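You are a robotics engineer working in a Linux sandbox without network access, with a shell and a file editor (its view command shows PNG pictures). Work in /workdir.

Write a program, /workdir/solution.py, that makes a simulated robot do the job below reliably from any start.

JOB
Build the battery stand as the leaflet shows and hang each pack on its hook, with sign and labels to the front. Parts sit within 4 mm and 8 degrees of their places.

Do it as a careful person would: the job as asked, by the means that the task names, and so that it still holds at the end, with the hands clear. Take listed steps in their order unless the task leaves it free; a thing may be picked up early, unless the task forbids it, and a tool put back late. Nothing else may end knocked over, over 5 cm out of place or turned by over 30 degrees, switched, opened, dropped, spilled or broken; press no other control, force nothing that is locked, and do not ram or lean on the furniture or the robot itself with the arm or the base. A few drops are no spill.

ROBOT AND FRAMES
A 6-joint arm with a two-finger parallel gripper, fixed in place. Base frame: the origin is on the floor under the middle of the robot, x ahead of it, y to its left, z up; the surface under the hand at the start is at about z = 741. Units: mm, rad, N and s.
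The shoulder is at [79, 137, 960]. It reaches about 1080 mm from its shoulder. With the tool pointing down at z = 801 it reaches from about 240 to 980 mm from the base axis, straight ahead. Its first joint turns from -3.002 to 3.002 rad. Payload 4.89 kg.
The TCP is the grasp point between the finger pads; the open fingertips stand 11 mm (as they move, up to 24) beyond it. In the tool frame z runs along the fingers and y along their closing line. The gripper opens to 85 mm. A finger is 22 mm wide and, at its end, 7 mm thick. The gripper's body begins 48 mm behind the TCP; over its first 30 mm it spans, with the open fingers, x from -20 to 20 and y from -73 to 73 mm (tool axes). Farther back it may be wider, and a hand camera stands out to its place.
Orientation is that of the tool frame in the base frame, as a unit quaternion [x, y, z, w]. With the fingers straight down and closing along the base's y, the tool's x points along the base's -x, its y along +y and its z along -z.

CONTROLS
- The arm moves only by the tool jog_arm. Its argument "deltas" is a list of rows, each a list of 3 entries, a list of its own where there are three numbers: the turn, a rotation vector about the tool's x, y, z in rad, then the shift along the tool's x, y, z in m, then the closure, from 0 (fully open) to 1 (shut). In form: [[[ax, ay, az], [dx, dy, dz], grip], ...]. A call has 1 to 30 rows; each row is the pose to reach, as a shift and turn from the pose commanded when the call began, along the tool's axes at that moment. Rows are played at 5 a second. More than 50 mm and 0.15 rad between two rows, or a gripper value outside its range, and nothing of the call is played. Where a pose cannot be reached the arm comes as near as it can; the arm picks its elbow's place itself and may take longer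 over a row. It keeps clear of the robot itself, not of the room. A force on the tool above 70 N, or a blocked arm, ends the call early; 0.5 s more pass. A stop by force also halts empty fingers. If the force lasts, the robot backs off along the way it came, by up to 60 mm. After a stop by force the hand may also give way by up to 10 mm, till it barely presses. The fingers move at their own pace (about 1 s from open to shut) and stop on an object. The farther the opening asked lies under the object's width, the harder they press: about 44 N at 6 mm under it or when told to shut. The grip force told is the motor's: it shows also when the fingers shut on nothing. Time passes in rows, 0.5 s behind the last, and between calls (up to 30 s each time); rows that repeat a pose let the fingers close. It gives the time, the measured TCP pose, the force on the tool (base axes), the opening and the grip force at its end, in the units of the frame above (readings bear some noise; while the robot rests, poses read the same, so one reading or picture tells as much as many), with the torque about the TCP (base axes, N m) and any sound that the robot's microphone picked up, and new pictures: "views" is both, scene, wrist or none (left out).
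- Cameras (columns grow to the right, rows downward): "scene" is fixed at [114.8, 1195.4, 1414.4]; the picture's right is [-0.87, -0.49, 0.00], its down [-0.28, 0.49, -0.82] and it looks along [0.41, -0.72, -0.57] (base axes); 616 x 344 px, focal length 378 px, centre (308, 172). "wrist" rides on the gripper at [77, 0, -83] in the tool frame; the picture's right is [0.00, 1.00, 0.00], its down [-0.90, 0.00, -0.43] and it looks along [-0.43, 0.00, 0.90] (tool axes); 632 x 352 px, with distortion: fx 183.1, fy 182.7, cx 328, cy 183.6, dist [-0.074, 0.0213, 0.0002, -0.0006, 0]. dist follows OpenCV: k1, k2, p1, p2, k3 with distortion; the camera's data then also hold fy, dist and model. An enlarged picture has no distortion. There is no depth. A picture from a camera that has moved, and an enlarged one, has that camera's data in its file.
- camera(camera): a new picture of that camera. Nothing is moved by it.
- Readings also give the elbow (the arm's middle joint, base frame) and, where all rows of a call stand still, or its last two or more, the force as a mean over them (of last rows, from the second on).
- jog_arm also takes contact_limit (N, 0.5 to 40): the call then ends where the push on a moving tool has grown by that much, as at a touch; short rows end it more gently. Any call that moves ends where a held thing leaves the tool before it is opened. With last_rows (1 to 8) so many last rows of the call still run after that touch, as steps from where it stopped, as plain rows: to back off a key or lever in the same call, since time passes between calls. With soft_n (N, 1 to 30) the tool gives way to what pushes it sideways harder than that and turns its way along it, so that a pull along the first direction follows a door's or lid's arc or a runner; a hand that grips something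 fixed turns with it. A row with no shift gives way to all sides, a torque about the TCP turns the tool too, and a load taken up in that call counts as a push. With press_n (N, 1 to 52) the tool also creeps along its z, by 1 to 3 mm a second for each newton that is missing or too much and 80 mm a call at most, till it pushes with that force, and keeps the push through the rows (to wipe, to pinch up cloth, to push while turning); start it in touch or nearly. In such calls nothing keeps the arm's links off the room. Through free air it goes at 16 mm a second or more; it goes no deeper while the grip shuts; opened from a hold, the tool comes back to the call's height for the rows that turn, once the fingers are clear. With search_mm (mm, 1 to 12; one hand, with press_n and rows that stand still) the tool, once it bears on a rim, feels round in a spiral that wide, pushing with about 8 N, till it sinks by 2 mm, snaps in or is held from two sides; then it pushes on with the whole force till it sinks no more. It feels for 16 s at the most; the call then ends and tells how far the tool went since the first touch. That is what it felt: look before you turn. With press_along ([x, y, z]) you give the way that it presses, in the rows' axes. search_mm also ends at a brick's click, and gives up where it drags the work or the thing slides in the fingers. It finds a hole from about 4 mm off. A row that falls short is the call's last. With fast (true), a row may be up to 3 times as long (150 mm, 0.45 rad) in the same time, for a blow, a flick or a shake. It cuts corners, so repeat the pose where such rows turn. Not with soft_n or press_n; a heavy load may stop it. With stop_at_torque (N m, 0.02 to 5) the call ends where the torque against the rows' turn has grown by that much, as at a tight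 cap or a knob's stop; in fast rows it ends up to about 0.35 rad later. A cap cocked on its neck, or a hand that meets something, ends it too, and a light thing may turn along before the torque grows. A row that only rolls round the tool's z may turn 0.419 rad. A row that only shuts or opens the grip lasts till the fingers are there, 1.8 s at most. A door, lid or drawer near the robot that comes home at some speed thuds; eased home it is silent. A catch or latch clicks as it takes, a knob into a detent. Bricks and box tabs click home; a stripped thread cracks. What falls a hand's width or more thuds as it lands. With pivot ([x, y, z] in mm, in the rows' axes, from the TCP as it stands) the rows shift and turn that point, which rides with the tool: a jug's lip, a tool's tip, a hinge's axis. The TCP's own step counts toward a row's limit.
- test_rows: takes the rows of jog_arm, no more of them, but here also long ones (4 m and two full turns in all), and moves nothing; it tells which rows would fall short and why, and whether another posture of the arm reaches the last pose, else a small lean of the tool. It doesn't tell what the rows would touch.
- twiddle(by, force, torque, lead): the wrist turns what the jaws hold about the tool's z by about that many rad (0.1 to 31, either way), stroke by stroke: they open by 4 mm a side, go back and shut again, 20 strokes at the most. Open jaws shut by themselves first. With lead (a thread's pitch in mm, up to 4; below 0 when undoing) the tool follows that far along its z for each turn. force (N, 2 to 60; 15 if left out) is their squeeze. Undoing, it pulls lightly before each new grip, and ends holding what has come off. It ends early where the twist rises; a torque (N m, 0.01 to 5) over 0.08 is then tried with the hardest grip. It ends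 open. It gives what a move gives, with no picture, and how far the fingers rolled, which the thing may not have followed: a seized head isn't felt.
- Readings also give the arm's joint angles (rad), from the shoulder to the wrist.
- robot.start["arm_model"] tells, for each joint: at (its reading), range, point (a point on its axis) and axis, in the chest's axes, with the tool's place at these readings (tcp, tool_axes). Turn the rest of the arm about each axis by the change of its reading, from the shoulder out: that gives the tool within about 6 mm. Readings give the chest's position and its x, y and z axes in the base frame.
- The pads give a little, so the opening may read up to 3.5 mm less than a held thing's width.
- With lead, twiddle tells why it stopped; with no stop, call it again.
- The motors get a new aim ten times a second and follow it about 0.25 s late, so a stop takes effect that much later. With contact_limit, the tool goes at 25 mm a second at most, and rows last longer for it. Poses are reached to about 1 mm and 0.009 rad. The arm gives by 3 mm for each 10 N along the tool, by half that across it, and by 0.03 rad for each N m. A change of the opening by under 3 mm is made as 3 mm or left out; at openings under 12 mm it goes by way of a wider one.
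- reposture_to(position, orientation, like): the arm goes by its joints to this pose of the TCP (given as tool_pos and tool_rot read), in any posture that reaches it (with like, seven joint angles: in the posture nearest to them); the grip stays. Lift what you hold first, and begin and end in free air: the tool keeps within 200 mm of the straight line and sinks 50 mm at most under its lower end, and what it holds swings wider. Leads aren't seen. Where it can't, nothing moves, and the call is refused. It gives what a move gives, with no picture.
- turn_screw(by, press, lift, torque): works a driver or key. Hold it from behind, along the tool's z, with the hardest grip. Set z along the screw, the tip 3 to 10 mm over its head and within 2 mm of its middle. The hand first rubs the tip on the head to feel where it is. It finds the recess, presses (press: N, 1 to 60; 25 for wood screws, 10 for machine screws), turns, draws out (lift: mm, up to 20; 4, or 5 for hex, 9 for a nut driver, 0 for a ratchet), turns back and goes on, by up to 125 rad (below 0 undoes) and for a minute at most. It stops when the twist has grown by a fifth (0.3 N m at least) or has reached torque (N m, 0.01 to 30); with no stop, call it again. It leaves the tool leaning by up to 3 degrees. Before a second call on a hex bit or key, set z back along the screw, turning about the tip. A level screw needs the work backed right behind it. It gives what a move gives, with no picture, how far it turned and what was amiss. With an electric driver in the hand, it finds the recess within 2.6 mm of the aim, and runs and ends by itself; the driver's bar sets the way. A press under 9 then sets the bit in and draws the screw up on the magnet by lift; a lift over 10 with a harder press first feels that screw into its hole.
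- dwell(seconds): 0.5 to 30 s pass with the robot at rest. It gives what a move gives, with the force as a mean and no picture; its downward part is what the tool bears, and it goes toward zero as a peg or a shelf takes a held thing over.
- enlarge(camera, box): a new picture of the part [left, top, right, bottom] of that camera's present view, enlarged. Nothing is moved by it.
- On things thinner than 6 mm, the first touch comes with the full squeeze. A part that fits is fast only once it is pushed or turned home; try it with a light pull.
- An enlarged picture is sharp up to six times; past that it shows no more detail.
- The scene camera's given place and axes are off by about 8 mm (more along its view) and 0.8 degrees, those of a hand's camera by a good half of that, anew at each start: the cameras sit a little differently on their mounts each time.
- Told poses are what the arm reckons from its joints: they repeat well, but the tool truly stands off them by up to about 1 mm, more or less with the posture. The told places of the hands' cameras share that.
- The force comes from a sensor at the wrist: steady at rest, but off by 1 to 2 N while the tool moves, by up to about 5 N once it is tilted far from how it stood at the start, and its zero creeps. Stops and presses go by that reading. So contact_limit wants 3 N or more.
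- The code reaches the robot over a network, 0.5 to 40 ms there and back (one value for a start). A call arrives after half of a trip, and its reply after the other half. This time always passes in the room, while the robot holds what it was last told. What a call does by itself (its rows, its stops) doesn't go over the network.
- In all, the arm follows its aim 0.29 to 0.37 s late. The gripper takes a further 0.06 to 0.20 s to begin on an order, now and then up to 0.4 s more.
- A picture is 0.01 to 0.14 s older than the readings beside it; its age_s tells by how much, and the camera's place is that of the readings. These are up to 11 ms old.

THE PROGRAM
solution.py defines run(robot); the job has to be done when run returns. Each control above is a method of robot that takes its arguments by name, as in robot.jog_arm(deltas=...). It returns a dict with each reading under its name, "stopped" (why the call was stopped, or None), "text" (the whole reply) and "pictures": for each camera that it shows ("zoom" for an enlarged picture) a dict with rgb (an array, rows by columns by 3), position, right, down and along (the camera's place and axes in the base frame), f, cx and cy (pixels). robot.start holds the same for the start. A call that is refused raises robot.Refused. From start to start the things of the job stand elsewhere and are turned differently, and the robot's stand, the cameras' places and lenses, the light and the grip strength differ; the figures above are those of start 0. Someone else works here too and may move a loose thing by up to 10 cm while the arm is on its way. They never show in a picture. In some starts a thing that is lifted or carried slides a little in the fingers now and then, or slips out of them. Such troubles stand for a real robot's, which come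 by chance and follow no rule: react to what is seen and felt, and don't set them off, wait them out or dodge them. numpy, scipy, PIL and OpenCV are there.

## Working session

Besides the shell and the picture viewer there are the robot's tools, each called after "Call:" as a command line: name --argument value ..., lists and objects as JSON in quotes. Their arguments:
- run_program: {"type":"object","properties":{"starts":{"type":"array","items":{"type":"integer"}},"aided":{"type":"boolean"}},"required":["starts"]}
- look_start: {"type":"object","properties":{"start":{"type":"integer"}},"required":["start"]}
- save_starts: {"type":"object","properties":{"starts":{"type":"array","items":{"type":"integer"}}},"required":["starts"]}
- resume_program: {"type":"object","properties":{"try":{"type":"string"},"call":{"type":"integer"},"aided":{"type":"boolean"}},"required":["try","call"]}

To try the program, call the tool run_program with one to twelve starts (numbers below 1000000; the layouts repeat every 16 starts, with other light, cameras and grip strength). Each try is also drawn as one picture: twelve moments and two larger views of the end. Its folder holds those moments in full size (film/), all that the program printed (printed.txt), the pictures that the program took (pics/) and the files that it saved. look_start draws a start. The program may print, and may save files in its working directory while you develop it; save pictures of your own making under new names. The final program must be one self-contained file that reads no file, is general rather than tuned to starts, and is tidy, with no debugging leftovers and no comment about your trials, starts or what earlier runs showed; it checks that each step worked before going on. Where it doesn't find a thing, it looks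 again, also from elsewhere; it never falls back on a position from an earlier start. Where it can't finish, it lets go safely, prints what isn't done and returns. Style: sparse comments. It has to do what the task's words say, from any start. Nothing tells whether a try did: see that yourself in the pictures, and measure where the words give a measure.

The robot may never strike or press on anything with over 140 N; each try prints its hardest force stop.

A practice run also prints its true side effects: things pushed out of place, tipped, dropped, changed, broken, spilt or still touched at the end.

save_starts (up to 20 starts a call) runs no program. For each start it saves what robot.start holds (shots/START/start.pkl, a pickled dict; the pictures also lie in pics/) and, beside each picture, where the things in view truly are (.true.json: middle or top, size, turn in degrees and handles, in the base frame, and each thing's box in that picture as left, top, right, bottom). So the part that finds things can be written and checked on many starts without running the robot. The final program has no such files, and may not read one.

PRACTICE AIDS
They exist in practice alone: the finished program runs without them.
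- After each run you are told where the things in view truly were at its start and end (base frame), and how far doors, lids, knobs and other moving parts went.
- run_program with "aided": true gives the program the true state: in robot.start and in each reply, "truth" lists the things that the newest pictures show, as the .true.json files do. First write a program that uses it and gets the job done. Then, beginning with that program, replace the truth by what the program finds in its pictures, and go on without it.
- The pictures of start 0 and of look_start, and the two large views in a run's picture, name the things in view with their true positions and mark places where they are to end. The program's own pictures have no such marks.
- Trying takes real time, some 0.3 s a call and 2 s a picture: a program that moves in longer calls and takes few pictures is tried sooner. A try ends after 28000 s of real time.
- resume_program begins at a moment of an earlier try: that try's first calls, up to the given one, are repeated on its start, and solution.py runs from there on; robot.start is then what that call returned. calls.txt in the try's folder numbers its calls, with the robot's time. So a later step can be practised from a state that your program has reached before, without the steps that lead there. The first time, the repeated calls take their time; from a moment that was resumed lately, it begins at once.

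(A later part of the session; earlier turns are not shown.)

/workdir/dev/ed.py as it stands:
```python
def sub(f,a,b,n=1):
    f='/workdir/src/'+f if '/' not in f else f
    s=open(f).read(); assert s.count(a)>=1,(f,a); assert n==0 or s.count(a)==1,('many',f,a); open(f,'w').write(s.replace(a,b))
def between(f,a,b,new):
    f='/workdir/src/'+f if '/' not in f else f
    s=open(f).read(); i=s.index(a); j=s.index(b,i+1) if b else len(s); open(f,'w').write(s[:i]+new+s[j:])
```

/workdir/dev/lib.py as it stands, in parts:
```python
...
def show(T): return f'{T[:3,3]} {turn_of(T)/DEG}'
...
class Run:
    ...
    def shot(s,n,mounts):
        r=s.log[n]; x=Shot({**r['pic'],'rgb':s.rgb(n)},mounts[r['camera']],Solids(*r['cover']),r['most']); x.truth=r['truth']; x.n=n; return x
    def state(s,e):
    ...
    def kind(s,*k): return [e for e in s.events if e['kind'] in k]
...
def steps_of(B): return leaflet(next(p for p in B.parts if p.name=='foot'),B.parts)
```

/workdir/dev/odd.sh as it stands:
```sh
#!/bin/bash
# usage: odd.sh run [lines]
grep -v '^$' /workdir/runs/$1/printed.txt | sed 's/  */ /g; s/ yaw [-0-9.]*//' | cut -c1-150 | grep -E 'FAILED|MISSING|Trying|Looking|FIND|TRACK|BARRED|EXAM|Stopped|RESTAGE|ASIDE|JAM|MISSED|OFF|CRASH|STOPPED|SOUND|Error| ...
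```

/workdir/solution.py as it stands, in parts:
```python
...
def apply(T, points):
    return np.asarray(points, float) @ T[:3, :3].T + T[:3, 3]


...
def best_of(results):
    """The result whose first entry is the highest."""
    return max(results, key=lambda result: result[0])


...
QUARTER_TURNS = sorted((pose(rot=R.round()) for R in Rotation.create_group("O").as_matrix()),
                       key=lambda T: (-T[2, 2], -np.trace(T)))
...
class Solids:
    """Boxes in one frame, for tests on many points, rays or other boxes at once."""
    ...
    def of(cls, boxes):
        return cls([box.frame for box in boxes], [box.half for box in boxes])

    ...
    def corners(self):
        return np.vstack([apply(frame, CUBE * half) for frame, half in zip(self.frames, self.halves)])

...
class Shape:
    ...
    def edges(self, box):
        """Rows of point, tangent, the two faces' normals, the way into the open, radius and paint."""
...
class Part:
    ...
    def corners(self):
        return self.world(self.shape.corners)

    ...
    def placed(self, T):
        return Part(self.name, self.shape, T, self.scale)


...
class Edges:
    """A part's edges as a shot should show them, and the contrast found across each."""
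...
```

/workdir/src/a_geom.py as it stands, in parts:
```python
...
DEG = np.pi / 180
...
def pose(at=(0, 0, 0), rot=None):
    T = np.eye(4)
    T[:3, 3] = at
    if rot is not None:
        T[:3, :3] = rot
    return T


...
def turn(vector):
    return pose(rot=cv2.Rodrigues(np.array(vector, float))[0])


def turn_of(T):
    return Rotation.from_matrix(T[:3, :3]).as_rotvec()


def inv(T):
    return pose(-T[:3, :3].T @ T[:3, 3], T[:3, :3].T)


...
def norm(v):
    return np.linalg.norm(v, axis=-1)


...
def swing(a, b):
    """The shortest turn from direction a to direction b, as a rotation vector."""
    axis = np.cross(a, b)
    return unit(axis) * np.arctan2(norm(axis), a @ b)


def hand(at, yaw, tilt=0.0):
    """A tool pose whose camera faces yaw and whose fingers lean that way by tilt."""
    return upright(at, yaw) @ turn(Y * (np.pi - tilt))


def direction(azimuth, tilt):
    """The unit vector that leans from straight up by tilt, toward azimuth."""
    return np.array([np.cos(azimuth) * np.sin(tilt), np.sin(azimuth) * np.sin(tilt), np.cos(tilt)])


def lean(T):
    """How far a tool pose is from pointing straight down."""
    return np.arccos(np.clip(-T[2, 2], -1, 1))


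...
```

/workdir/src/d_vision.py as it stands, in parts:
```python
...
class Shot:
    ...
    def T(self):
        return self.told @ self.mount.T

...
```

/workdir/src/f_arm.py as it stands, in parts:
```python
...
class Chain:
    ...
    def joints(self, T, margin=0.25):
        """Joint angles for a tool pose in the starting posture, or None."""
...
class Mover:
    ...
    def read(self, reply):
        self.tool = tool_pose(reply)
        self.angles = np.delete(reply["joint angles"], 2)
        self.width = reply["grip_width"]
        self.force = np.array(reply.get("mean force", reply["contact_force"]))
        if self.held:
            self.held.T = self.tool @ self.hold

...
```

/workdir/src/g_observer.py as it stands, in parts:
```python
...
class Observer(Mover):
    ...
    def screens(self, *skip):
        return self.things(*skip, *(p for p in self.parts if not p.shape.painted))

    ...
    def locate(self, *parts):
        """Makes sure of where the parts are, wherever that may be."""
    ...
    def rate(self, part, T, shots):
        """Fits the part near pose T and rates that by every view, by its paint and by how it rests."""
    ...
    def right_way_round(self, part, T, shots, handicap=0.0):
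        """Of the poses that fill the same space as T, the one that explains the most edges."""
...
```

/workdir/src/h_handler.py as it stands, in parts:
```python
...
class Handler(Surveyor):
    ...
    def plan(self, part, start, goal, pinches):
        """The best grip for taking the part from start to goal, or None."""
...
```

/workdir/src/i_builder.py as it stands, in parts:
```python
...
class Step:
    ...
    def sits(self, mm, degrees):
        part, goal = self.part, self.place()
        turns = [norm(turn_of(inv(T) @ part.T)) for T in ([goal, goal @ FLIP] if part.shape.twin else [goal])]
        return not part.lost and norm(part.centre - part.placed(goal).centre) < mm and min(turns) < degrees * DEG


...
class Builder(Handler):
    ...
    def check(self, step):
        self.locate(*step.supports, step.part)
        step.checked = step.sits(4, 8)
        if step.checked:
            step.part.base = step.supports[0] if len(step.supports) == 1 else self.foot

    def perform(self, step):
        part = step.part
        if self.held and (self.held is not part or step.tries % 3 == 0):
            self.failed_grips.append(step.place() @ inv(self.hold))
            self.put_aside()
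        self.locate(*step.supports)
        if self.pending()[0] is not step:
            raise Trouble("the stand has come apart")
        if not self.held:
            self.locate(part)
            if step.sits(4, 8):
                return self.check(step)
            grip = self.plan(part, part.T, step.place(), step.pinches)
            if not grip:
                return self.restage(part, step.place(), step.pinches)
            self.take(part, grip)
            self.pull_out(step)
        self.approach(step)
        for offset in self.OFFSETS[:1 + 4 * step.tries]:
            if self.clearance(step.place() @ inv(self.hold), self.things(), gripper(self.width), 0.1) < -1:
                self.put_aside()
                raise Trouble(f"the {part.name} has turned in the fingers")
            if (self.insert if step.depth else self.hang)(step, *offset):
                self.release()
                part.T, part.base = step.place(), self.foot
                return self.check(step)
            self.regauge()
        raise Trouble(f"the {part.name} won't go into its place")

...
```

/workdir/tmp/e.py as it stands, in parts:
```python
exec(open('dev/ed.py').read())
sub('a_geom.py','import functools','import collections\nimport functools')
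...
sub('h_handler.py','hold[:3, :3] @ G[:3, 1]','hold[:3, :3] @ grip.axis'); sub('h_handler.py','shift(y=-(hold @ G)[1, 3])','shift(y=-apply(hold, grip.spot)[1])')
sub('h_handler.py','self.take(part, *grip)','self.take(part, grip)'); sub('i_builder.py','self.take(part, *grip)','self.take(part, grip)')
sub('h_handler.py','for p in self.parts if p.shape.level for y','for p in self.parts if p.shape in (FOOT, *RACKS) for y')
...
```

```bash
cd /workdir && cat src/d_vision.py src/e_finder.py; cat dev/t_ex1.py
```

```text
# ---------------------------------------------------------------- seeing

TINTS = {"red": (4, -4, 0, -1.2), "orange": (4, -4, 0, -1.2), "yellow": (0, 6, -6, -2.7),
         "green": (-6, 6, 0, -0.9), "blue": (-5, 0, 5, -1), "black": (-3, -3, 0, 28.3),
         "white": (-9, 0, 12, -12.7), "steel": (-12, 0, 12, 3.8), "wood": (12, -18, 0, 32)}


def tint(rgb, paint):
    """A number that is positive on this paint, and lower by one or more on what lies around it."""
    return np.log(rgb + 12) @ np.float32(TINTS[paint][:3]) + TINTS[paint][3]


def camera_pose(picture):
    return pose(picture["position"], np.array([picture[k] for k in ("right", "down", "along")]).T)


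class Shot:
    """An undistorted picture, shrunk to a focal length of `most` pixels at the most.

    Shots from one camera share its `mount`; `cover` is the robot's own bulk at the time."""

    def __init__(self, picture, mount, cover, most=np.inf):
        k = min(1.0, most / picture["f"])
        rgb = cv2.resize(picture["rgb"].astype(np.float32), None, fx=k, fy=k, interpolation=cv2.INTER_AREA)
        self.rgb = cv2.GaussianBlur(rgb, (0, 0), 0.7)
        self.told, self.mount, self.cover = camera_pose(picture), mount, cover
        self.f, self.centre = picture["f"] * k, np.array([picture["cx"], picture["cy"]]) * k - 0.5

    @property
    def T(self):
        return self.told @ self.mount.T

    def project(self, points):
        q = apply(inv(self.T), points)
        return q[..., :2] / np.maximum(q[..., 2:], 1) * self.f + self.centre

    def inside(self, pixels, border=3):
        return ((pixels > border) & (pixels < np.array(self.rgb.shape[1::-1]) - 1 - border)).all(axis=-1)

    def sample(self, pixels, image=None):
        flat = pixels.reshape(len(pixels), -1, 2).astype(np.float32)
        out = cv2.remap(self.rgb if image is None else image, flat, None, cv2.INTER_LINEAR,
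                        borderMode=cv2.BORDER_REPLICATE)
        return out.reshape(pixels.shape[:-1] + out.shape[2:])


class Mount:
    """How a camera sits off its told pose."""

    def __init__(self):
        self.T, self.scale = np.eye(4), 1.0


class Edges:
    """A part's edges as a shot should show them, and the contrast found across each."""
    STEP = 0.5

    def __init__(self, part, shot, solids):
        shape, self.part, self.shot = part.shape, part, shot
        eye = shot.T[:3, 3]
        view = unit(apply(inv(part.T), eye) / part.scale - shape.points)
        a, b = (view * shape.a).sum(1), (view * shape.b).sum(1)
        drawn = norm(shape.b) == 0
        crease = (a > 0) & (b > 0)
        out = unit(np.where((crease | drawn)[:, None], shape.a + shape.b,
                            np.abs(b)[:, None] * shape.a + np.abs(a)[:, None] * shape.b))
        local = shape.points + shape.radii[:, None] * out
        keep = drawn | (a * b < 0) | (np.minimum(a, b) > 0.12) & (shape.radii < 1.2)
        keep &= shot.inside(shot.project(part.world(local)))
        keep[keep] = drawn[keep] | ~solids.hide(part.world((local + 0.5 * (shape.air + view))[keep]), eye)
        self.index = np.flatnonzero(keep)
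        self.count = len(self.index)
        self.local, self.crease, self.paints = local[keep], crease[keep], shape.paints[keep]
        self.pixels = shot.project(part.world(self.local))
        self.along = unit(shot.project(part.world(self.local + shape.tangents[keep])) - self.pixels)
        self.normal = self.along[:, ::-1] * (1, -1)
        outward = shot.project(part.world(self.local + out[keep])) - self.pixels
        self.normal *= np.sign((self.normal * outward).sum(1))[:, None]

    def slopes(self, thing):
        """Pixels across each edge for a unit of shift, turn or growth of a part or mount."""
        shot, part = self.shot, self.part
        q = apply(inv(shot.T), part.world(self.local))
        pull = np.c_[self.normal, -(self.normal * q[:, :2]).sum(1) / q[:, 2]] * shot.f / q[:, 2:]
        if thing is shot.mount:
            return -np.c_[pull, np.cross(q, pull), np.zeros(self.count)]
        if thing is not part:
            return np.zeros((self.count, 7))
        pull = pull @ shot.T[:3, :3].T @ part.T[:3, :3]
        return np.c_[pull, np.cross(self.local * part.scale, pull), (self.local * pull).sum(1)]

    def measure(self, reach):
        self.offsets = np.arange(-reach, reach + 0.1, self.STEP)
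        wide = np.arange(-reach - 2.5, reach + 2.6, self.STEP)
        line = self.pixels[:, None] + wide[:, None] * self.normal[:, None]
        rgb = sum(self.shot.sample(line + k * self.along[:, None]) for k in (-1.6, 0, 1.6)) / 3
        slope = norm(rgb[:, 7:-3] - rgb[:, 3:-7])
        contrast = slope / np.sqrt(rgb[:, 5:-5].mean(2) + 30)
        strength = contrast ** 2 / (contrast ** 2 + 0.8) * (0.7 + 0.3 * np.tanh(contrast / 4))
        # A pale part melts into overexposed ground, so an edge that is missing there counts for little.
        glare = np.clip((rgb.mean(2) - 225) / 20, 0, 1) * np.isin(self.paints, ("white", "steel"))[:, None]
        middle = len(wide) // 2
        self.weight = np.where(self.crease, 0.5, 1.0) * (1 - 0.7 * glare[:, middle - 4:middle + 5].min(1))
        for paint in set(self.paints):
            rows = (self.paints == paint) & ~self.crease
            value = tint(rgb[rows], paint)
            strength[rows] *= 0.62 + 0.38 * np.tanh(value[:, :-10] - value[:, 10:] + 2 * glare[rows, 10:])
        left, right = np.roll(slope, 1, 1), np.roll(slope, -1, 1)
        peak = (slope > left) & (slope >= right) & self.shot.inside(line[:, 5:-5], 1)
        peak &= slope > 0.3 * ndimage.maximum_filter1d(slope, 15, axis=1)
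        peak[:, [0, -1]] = False
        self.strength = strength * peak
        self.places = self.offsets + peak * self.STEP * (right - left) / (4 * slope - 2 * (left + right) + 1e-6)

    def spread(self, width):
        """Edge strength by offset, each peak widened to `width` pixels."""
        size = int(2 * width / self.STEP)
        bowl = -0.5 * (np.arange(-size, size + 1) * self.STEP / width) ** 2
        return np.exp(ndimage.grey_dilation(np.log(self.strength + 1e-3), structure=bowl[None]))

    def nearest(self, moved, width):
        merit = self.strength * np.exp(-0.5 * ((self.places - moved[:, None]) / width) ** 2)
        pick = np.arange(self.count), merit.argmax(1)
        return self.places[pick], merit[pick]


def nudge(thing, step):
    thing.T = thing.T @ pose(step[:3]) @ turn(step[3:6])
    thing.scale += step[6]


def leeway(x=0, y=0, z=0, pitch=0, roll=0, yaw=0, scale=0, frame=np.eye(4)):
    """How far a thing may be off, in a frame given in its own; the angles are in degrees here."""
    R, ways = frame[:3, :3], np.eye(7)
    ways[:3, :3] = ways[3:6, 3:6] = R
    ways[:3, 3:6] = np.cross(frame[:3, 3], R.T).T
    return ways * [x, y, z, pitch * DEG, roll * DEG, yaw * DEG, scale]


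def slack(shape):
    """How far a part may be off where it was last seen."""
    angles = np.minimum(1.5 / shape.levers / DEG, 2.5) * (Z if shape.level else 1)
    return leeway(1.5, 1.5, 0.2 if shape.level else 0.8, *angles, frame=pose(shape.centre))


def best_guess(groups, slopes, total):
    """The move, in units of leeway, that lays the most edges onto contrast."""
    swings = np.concatenate([norm(J) for J in slopes])
    picks = -total[None]
    for size in (1.3, 0.4, 0.15, 0.06):
        width = float(np.clip(np.median(swings) * size * 0.2, 1.0, 8))
        tries = np.vstack([picks, picks[RNG.integers(len(picks), size=1200)]
                           + size * RNG.standard_normal((1200, len(total)))])
        merit = 0
        for group, J in zip(groups, slopes):
            rows = np.arange(0, group.count, 1 + len(swings) // 900)
            table = (group.spread(width) * group.weight[:, None])[rows]
            columns = np.rint((J[rows] @ tries.T - group.offsets[0]) / group.STEP).astype(int)
            merit += np.take_along_axis(table, columns.clip(0, table.shape[1] - 1), 1).mean(0) * group.count
        merit = merit / len(swings) - 0.004 * ((tries + total) ** 2).sum(1)
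        picks = tries[np.argsort(-merit)[:20]]
    return picks[0]


def fit(sightings, free, others=Solids(), search=True, trust=0.5):
    """Moves the free things, within their leeways, so that (part, shot) pairs match the pictures.

    Returns the share of the edges that lie on contrast afterwards."""
    total = np.zeros(7 * len(free))
    score = 0.0
    for width in (None, 2.0, 1.2, 1.0)[0 if search else 1:]:
        groups = [Edges(part, shot, part.solids + others + shot.cover) for part, shot in sightings]
        groups = [g for g in groups if g.count]
        if sum(g.count for g in groups) < 12:
            return 0.0
        slopes = [np.hstack([g.slopes(thing) @ room for thing, room in free.items()]) for g in groups]
        for group, J in zip(groups, slopes):
            group.measure(int(3 * width + 1 if width else np.clip(3 * np.percentile(norm(J), 80), 6, 90)))
        step = np.zeros_like(total) if width else best_guess(groups, slopes, total)
        for _ in range(4 if width else 0):
            found = [g.nearest(J @ step, width) for g, J in zip(groups, slopes)]
            places, merit = (np.concatenate(v) for v in zip(*found))
            J, weight = np.vstack(slopes), np.concatenate([g.weight for g in groups])
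            score = merit @ weight / weight.sum()
            weighted = J.T * merit * weight * trust
            step = np.linalg.solve(weighted @ J + np.eye(len(total)), weighted @ places - total)
        total += step
        for (thing, room), share in zip(free.items(), step.reshape(-1, 7)):
            nudge(thing, room @ share)
    return score


def painted_share(part, shots, others):
    """The share of the part's faces that show its paint."""
    spots, normals = part.shape.faces
    points, votes = part.world(spots + 0.1 * normals), [False]
    for shot in shots:
        eye, pixels = shot.T[:3, 3], shot.project(points)
        seen = shot.inside(pixels) & ~(part.solids + others + shot.cover).hide(points, eye)
        seen &= (unit(eye - points) @ part.T[:3, :3] * normals).sum(1) > 0.3
        votes += list(tint(shot.sample(pixels), part.shape.paints[0])[seen] > 0)
    return np.mean(votes)


def colours(part, patch, shot, others):
    """The colours that a shot shows on a patch of a part's front or back; None if it doesn't show."""
    grid = np.array(list(itertools.product(np.linspace(-1, 1, 25), [0], np.linspace(-1, 1, 9))))
    outward, eye = part.T[:3, 1] * np.sign(patch.frame[1, 3]), shot.T[:3, 3]
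    points = part.world(apply(patch.frame, grid * patch.half))
    pixels = shot.project(points)
    seen = shot.inside(pixels) & ~(others + shot.cover).hide(points, eye) & (unit(eye - points) @ outward > 0.2)
    return shot.sample(pixels[seen]) if seen.mean() > 0.5 else None


def markings(part, shots, others):
    """How well the part's print, holes and plain patches agree with the shots, from -1 to 1."""
    votes = []
    for (patch, busy), shot in itertools.product(part.shape.marks, shots):
        rgb = colours(part, patch, shot, others)
        if rgb is not None:
            votes.append(np.tanh(np.log(np.log(rgb + 12).std(axis=0).max() / 0.09 + 1e-6)) * (1 if busy else -1))
    return np.mean(votes) if votes else 0.0


class Traces:
    """A shot's edges, sorted by the way that they face; those of known things count for little."""
    WAYS = 16

    def __init__(self, shot, paint, known, centre):
        self.shot = shot
        self.per_mm = shot.f / max(apply(inv(shot.T), centre)[2], 150)
        slopes = np.stack([cv2.Sobel(shot.rgb, -1, 1 - k, k) for k in (0, 1)], axis=-1)
        steepest = np.take_along_axis(slopes, norm(slopes).argmax(2)[..., None, None], 2)[:, :, 0]
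        self.rows, self.columns = at = np.nonzero(cv2.Canny(*cv2.split((8 * steepest).astype(np.int16)), 90, 90))
        contrast = norm(norm(slopes[at])) / 4 / np.sqrt(shot.rgb[at].mean(1) + 30)
        self.strength = contrast ** 2 / (contrast ** 2 + 1.5) * self.novelty(known + shot.cover)[at]
        value = cv2.GaussianBlur(tint(shot.rgb, paint), (0, 0), 1.0)
        rise = np.c_[cv2.Sobel(value, -1, 1, 0)[at], cv2.Sobel(value, -1, 0, 1)[at]] / 2
        self.polarity = np.tanh((rise * unit(steepest[at])).sum(1))
        self.ways = self.way(steepest[at])

    def way(self, normals):
        return np.rint(np.arctan2(normals[..., 1], normals[..., 0]) * self.WAYS / (2 * np.pi)).astype(int) % self.WAYS

    def novelty(self, known):
        mask = np.ones(self.shot.rgb.shape[:2], np.float32)
        for frame, half in zip(known.frames, known.halves):
            corners = apply(frame, CUBE * half)
            if apply(inv(self.shot.T), corners)[:, 2].min() < 5 or half.max() > 500:
                continue
            pixels = self.shot.project(corners).astype(np.int32)
            outline = cv2.convexHull(pixels)
            cv2.polylines(mask, [outline, pixels[[1, 3, 7, 5]]], True, 0.35, int(3 + 2 * self.per_mm))
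            if half[:2].min() < 45:
                cv2.fillConvexPoly(mask, outline, 0.35)
        return mask

    def image(self, values):
        image = np.zeros(self.shot.rgb.shape[:2], np.float32)
        image[self.rows, self.columns] = values
        return image

    def interest(self, points):
        """How much there is near each point that the known things don't explain."""
        pixels = self.shot.project(points)
        near = cv2.GaussianBlur(self.image(self.strength ** 4), (0, 0), 4 * self.per_mm) * 10 * self.per_mm
        seen = np.tanh(2 * ndimage.map_coordinates(near, pixels.T[::-1], order=0))
        return 0.01 + np.where(self.shot.inside(pixels), seen, 0.02)

    def widen(self, mm):
        size = max(mm * self.per_mm, 1.0)
        disc = cv2.getStructuringElement(cv2.MORPH_ELLIPSE, (2 * round(size) + 1,) * 2)
        maps = []
        for way in range(self.WAYS):
            facing = np.cos((self.ways - way) * 2 * np.pi / self.WAYS)
            values = self.strength * facing ** 6 * (0.62 - 0.38 * np.sign(facing) * self.polarity)
            maps.append(cv2.GaussianBlur(cv2.dilate(self.image(values), disc), (0, 0), 0.6 * size))
        self.maps = np.pad(np.array(maps) - 0.5 * np.mean(maps, axis=0), ((0, 0), (1, 1), (1, 1)))

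    def rate(self, poses, shape, rows):
        """For each pose of the shape, how well these rows of its edge points lie on traces."""
        poses = (inv(self.shot.T) @ poses).astype(np.float32)
        q, a, b = (v[rows].astype(np.float32) @ poses[:, :3, :3].transpose(0, 2, 1)
                   for v in (shape.points, shape.a, shape.b))
        q += poses[:, None, :3, 3]
        sees_a, sees_b = (-np.einsum("ijk,ijk->ij", q, v)[..., None] for v in (a, b))
        normals = unit(np.sign(sees_a) * (sees_a * b[..., :2] - sees_b * a[..., :2]))
        radii = shape.radii[rows, None].astype(np.float32)
        weight = ((sees_a * sees_b < 0) + 0.3 * ((sees_a > 0) & (sees_b > 0) & (radii < 1.2)))[..., 0]
        pixels = (q[..., :2] + radii * normals) / np.maximum(q[..., 2:], 1) * self.shot.f + self.shot.centre
        pixels = np.clip(pixels + 1.5, 0, np.array(self.maps.shape[:0:-1]) - 1).astype(int)
        values = self.maps[self.way(normals), pixels[..., 1], pixels[..., 0]]
        return (values * weight).sum(1) / (weight.sum(1) + 1)


def poses_of(places, turns, scales=1.0):
    poses = np.tile(np.eye(4), (len(places), 1, 1))
    poses[:, :3, :3], poses[:, :3, 3] = turns.as_matrix() * np.reshape(scales, (-1, 1, 1)), places
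    return poses


def search(part, shots, known, centre, radius, doubt=0.0):
    """The likeliest poses of a part that lies within radius of a centre on the table, best first.

    doubt: how far the table's height, and the part's length, may be off."""
    shape = part.shape
    traces = [Traces(shot, shape.paints[0], known, centre) for shot in shots]
    axes, quarters = Z if shape.level else np.ones(3), Rotation.create_group("C2" if shape.level else "O")

    def rate(poses, count):
        low = (poses[:, 2, :3] @ shape.corners.T).min(axis=1) + poses[:, 2, 3] - centre[2]
        poses[:, 2, 3] += np.clip(low, -1.5 - doubt, 1.5 + doubt if shape.level else 200) - low
        rows = RNG.permutation(len(shape.points))[:count]
        merit = np.concatenate([np.mean([t.rate(chunk, shape, rows) for t in traces], axis=0)
                                for chunk in np.array_split(poses, 1 + len(poses) // 500)])
        return merit - np.clip((low - 15 - doubt) / 500, 0, 0.05)

    def vary(poses, size):
        n = len(poses)
        steps = size * RNG.standard_t(2, (n, 7)) * (RNG.random((n, 7)) < 0.5)
        turns = Rotation.from_rotvec(steps[:, 3:6] / shape.levers * axes + (RNG.random((n, 1)) < 0.15)
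                                     * quarters[RNG.integers(len(quarters), size=n)].as_rotvec())
        scales = np.clip(1 + steps[:, 6] / 250, *((part.scale + s * doubt / 250) / norm(poses[:, :3, 0]) for s in SIDES))
        pivots = np.where(RNG.random((n, 1)) < 0.5, shape.centre, RNG.choice(shape.points, n))
        return poses @ poses_of(steps[:, :3] + pivots - turns.apply(pivots) * scales[:, None], turns, scales)

    count = 24000
    heights = np.r_[RNG.exponential(25, 270000), RNG.uniform(0, 30 if shape.level else 220, 30000)]
    seeds = centre + np.c_[RNG.uniform(-radius, radius, (len(heights), 2)), heights]
    odds = np.prod([t.interest(seeds) for t in traces], axis=0) ** (4 / len(traces))
    tilts = RNG.standard_normal((count, 3)) * RNG.choice((0.03, 0.15, 0.4), (count, 1)) * axes
    turns = (Rotation.from_rotvec(tilts) * Rotation.from_rotvec(np.outer(RNG.uniform(0, 2 * np.pi, count), Z))
             * quarters[RNG.integers(len(quarters), size=count)])
    anchors = turns.apply(RNG.choice(shape.points, count)) * part.scale
    poses = poses_of(RNG.choice(seeds, count, p=odds / odds.sum()) - anchors, turns, part.scale)
    coarsest = np.clip(shape.levers.max() / 12, 3.5, 9)
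    for size, keep in zip(np.geomspace(coarsest, 1.2, 4), (160, 70, 30, 14)):
        for t in traces:
            t.widen(size)
        poses = poses[np.argsort(-rate(poses, 60 if len(poses) > 1000 else 400))]
        poses = poses[distinct(poses[:3000], shape, 2 * size, keep)]
        for _ in range(5):
            brood = vary(np.repeat(poses, 30, axis=0), 0.6 * size)
            brood[::30] = poses
            poses = brood[30 * np.arange(len(poses)) + rate(brood, 60 + 3000 // keep).reshape(-1, 30).argmax(1)]
    merit = rate(poses, 1000)
    order = np.argsort(-merit)
    order = order[distinct(poses[order], shape, 3, 6)]
    return [(m, Part(part.name, shape, pose(T[:3, 3], unit(T[:3, :3])), norm(T[:3, 0])))
            for m, T in zip(merit[order], poses[order])]


def distinct(poses, shape, apart, most):
    """The indices of the first poses that differ from each other by this many mm."""
    marks = np.c_[shape.corners, np.ones(len(shape.corners))][:8:3] @ poses.transpose(0, 2, 1)
    left, chosen = np.arange(len(poses)), []
    while len(left) and len(chosen) < most:
        chosen.append(left[0])
        left = left[norm(marks[left] - marks[left[0]]).max(axis=1) > apart]
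    return chosen
exec(open('/workdir/dev/lib.py').read())
ims=[]
for a in sys.argv[1:]:
    r,call=a.split(':'); R=Run(r); e=[e for e in R.kind('examine') if e['call']<int(call)][-1]; B=R.state(e); p=B.parts[e['index']]
    v=B.verdict; res=[]
    def verdict(*a): r=v(*a); res.append(r); return r
    B.verdict=verdict
    sc,T,shots=B.examine(p,p.placed(e['lead'])); g=p.placed(T); t=true_of(g,shots)
    print(a,p.name,'%.2f'%sc,[round(B.match(p,T,[s],leeway(),False)[0].item(),2) for s in shots],'paint %.2f gap %.1f'%(painted_share(g,shots,B.screens(p)),g.solids.gap(B.things())),g.centre-t['centre'],['%.2f/%.1f'%(s,T[2,2]) for s,T in res])
    ims+=[label(fitto(draw(s,[g],B.screens(p)),620,350),a) for s in shots]
tile(ims,3)
```

```bash
cd /workdir && export OMP_NUM_THREADS=1 && python3 - <<'E'
exec(open('dev/ed.py').read())
sub('i_builder.py','''        self.locate(*step.supports, step.part)
        step.checked = step.sits(4, 8)
        if step.checked:
            step.part.base = step.supports[0] if len(step.supports) == 1 else self.foot
''','''        part = step.part
        self.locate(*step.supports, part)
        if part.strayed:
            part.T = self.right_way_round(part, part.T, part.shots, 0.03)
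        step.checked = step.sits(4, 8)
        if step.checked:
            part.base = step.supports[0] if len(step.supports) == 1 else self.foot
''')
E
sed -i 's/B.verdict/B.rate/g' dev/t_ex1.py
cat > /tmp/t1.py <<'E'
exec(open('/workdir/dev/lib.py').read())
# row limits of arcs
R=Run('017_start2'); e=R.kind('measure')[3]; B=R.state(e); B.closure=0
rng=np.random.default_rng(1); worst=[0,0]; n=0
while n<400:
    Ts=[hand(np.r_[B.chain.points[0,:2],rng.uniform(800,1200)]+rng.uniform(300,850)*direction(rng.uniform(-1.2,1.2),np.pi/2),0,0) for _ in range(2)]
    Ts=[pose(T[:3,3])@turn(swing(-Z,-direction(rng.uniform(0,7),rng.uniform(0,1.6))))@hand((0,0,0),rng.uniform(-3,3)) for T in Ts]
    if any(B.chain.joints(T) is None for T in Ts): continue
    n+=1
    for f in (B.chain.arc,B.chain.line):
        P=[Ts[0]]+f(*Ts); assert np.allclose(P[-1],Ts[1],atol=1e-6)
        for a,b in zip(P,P[1:]):
            worst=np.maximum(worst,[norm((a-b)[:3,3]),norm(turn_of(inv(a)@b))])
print(worst)
E
python3 /tmp/t1.py; dev/odd.sh 017_start13 20; dev/odd.sh 017_start8 20
```

```text
[90] lower left 4.3 [0.1 0.1 0.6] [0.0, 0.0, 0.01] JAM
[111] measure cross bar 0.16 MISSING ERR [-34.2 -24.2 0.4] tilt 0.0/0 BIG 
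[119] measure cross bar 0.16 MISSING ERR [-33.5 -25.2 0.2] tilt 0.0/0 BIG 
[119] FIND cross bar [577.5 597.3 751.2]
[126] EXAMINE cross bar [577.5 597.3 751.2] 0.63 [592.4 558.6 738.8][ 0.3 -0.1 -111. ] ERR [-0.7 0.1 0.5] tilt 0.3/0
[126] RESTAGE cross bar
Trying again: the fingers can't get at the cross bar.
[137] RESTAGE cross bar
Trying again: the fingers can't get at the cross bar.
[472] confirm post 0.43 FAILED ERR [-0. -0.2 0.7] tilt 0.8/1
The stand is built and the packs hang on their hooks.
Trying again: there is no free way for the arm.
Trying again: there is no free way for the arm.
[370] ASIDE
Trying again: there is no free way for the arm.
Trying again: there is no free way for the arm.
Trying again: there is no free way for the arm.
[404] ASIDE
Trying again: there is no free way for the arm.
Trying again: there is no free way for the arm.
Trying again: there is no free way for the arm.
Stopped: the blue pack could not be fitted. Not done: blue pack, sign.
[439] ASIDETraceback (most recent call last):
  File "/tmp/t1.py", line 3, in <module>
    R=Run('017_start2'); e=R.kind('measure')[3]; B=R.state(e); B.closure=0
                           ~~~~~~~~~~~~~~~~~^^^
IndexError: list index out of range
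```

```bash
cd /workdir && export OMP_NUM_THREADS=1 && sed -i 's/017_start2/017_start4/' /tmp/t1.py && python3 /tmp/t1.py
cat > /tmp/t2.py <<'E'
exec(open('/workdir/dev/lib.py').read())
for r,call,name in (('017_start13',135,'cross bar'),('017_start8',350,'blue pack')):
    R=Run(r); e=[e for e in R.kind('measure') if e['call']<call][-1]; B=R.state(e); B.closure=0
    st=[s for s in steps_of(B) if s.part.name==name][0]; p=st.part
    t=time.time(); g=B.plan(p,p.T,st.place(),st.pinches); print(r,e['call'],p.base and p.base.name,time.time()-t,g and (show(g.tool),lean(g.T@g.tool)/DEG,lean(st.place()@g.tool)/DEG,B.chain.joints(g.T@g.tool),B.chain.joints(st.place()@g.tool)))
E
python3 /tmp/t2.py; python3 dev/t_ex1.py 017_start11:119
```

```text
[39.95  0.13]
017_start13 133 None 0.8894486427307129 ('[ 0.   -4.25 35.81] [-167.   -0.    0.]', np.float64(13.237962819322886), np.float64(13.00000000000008), array([ 0.7 ,  0.87,  1.34,  2.33,  1.77, -0.51]), array([0.35, 0.49, 1.57, 1.96, 1.78, 0.43]))
017_start8 348 None 0.20820403099060059 ('[13.63  0.   91.7 ] [  0.  172.5   0. ]', np.float64(7.500000000000012), np.float64(7.500000000000012), array([0.81, 0.53, 1.7 , 2.21, 1.7 , 1.74]), array([1.09, 0.52, 1.59, 2.23, 1.6 , 0.2 ]))
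017_start11:119 cross bar 0.63 [0.81, 0.79, 0.62] paint 0.78 gap -4.3 [ 0.7  -0.1  -3.42] ['0.24/1.0', '0.60/1.0', '0.60/1.0', '0.63/-1.0', '0.62/-1.0', '0.36/1.0', '0.34/1.0', '0.62/-1.0', '0.62/-1.0', '0.22/1.0', '0.24/1.0']
```

View /workdir/tmp/a.png

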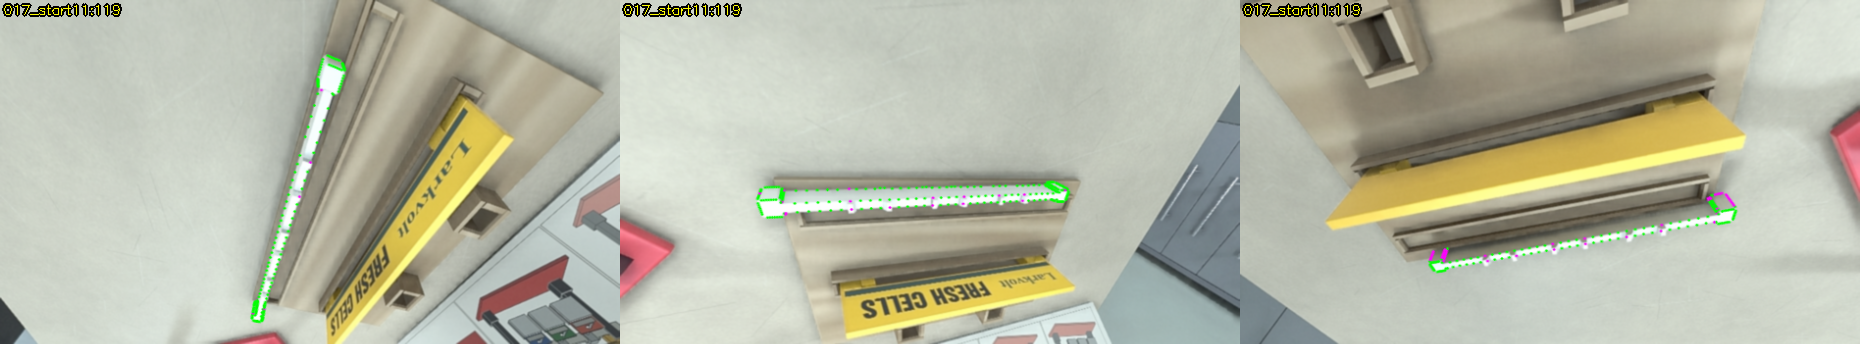

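```bash
cd /workdir && export OMP_NUM_THREADS=1 && python3 - <<'E'
exec(open('dev/ed.py').read())
between('g_observer.py','    def right_way_round',None,'''    def right_way_round(self, part, T, shots, handicap=0.0):
        """Of the poses that fill the same space as T, the one that explains the most edges."""
        body = Solids.of([box for box in part.shape.painted if box.half.max() > 5]).corners() * part.scale
        size, middle, fits = np.ptp(body, axis=0), pose((body.min(axis=0) + body.max(axis=0)) / 2), []
        for Q in QUARTER_TURNS:
            if np.allclose(np.abs(apply(Q, size)), size):
                rating, U = self.rate(part, T @ middle @ Q @ inv(middle), shots)
                solids = part.placed(U).solids + self.screens(part)
                count = sum(Edges(part.placed(U), shot, solids + shot.cover).count for shot in shots)
                fits.append(((rating - 0.15 - 0.08 * (U[2, 2] < -0.9) - handicap * bool(fits)) * count, U))
        return best_of(fits)[1]
''')
E
python3 dev/t_ex1.py 017_start11:119 017_start27:125 017_start13:126; cat src/*.py dev/log.py > solution.py; python3 -c "import solution"
```

```text
017_start11:119 cross bar 0.63 [0.71, 0.71, 0.55] paint 0.85 gap -0.9 [ 0.68 -0.23  1.31] ['0.24/1.0', '0.60/1.0', '0.60/1.0', '0.63/-1.0', '0.62/-1.0', '0.36/1.0', '0.34/1.0', '0.62/-1.0', '0.62/-1.0', '0.60/1.0', '0.60/1.0']
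017_start27:125 post 0.53 [0.51, 0.55, 0.57] paint 0.80 gap -0.9 [-0.59  0.26 -0.08] ['0.50/-0.0', '0.32/-0.0', '0.53/0.0', '0.53/0.0', '0.32/-0.0', '0.50/-0.0', '0.50/-0.0', '0.53/0.0', '0.44/0.0', '0.44/0.0', '0.53/0.0', '0.50/-0.0', '0.50/-0.0', '0.45/-0.0', '0.45/-0.0']
017_start13:126 cross bar 0.63 [0.62, 0.63, 0.65] paint 0.90 gap 0.1 [0.31 0.61 0.52] ['-0.12/1.0', '0.63/1.0', '0.63/1.0', '0.47/1.0', '0.51/1.0', '0.47/1.0', '0.43/1.0', '0.63/1.0', '0.63/1.0', '0.63/-1.0', '0.63/-1.0']
```

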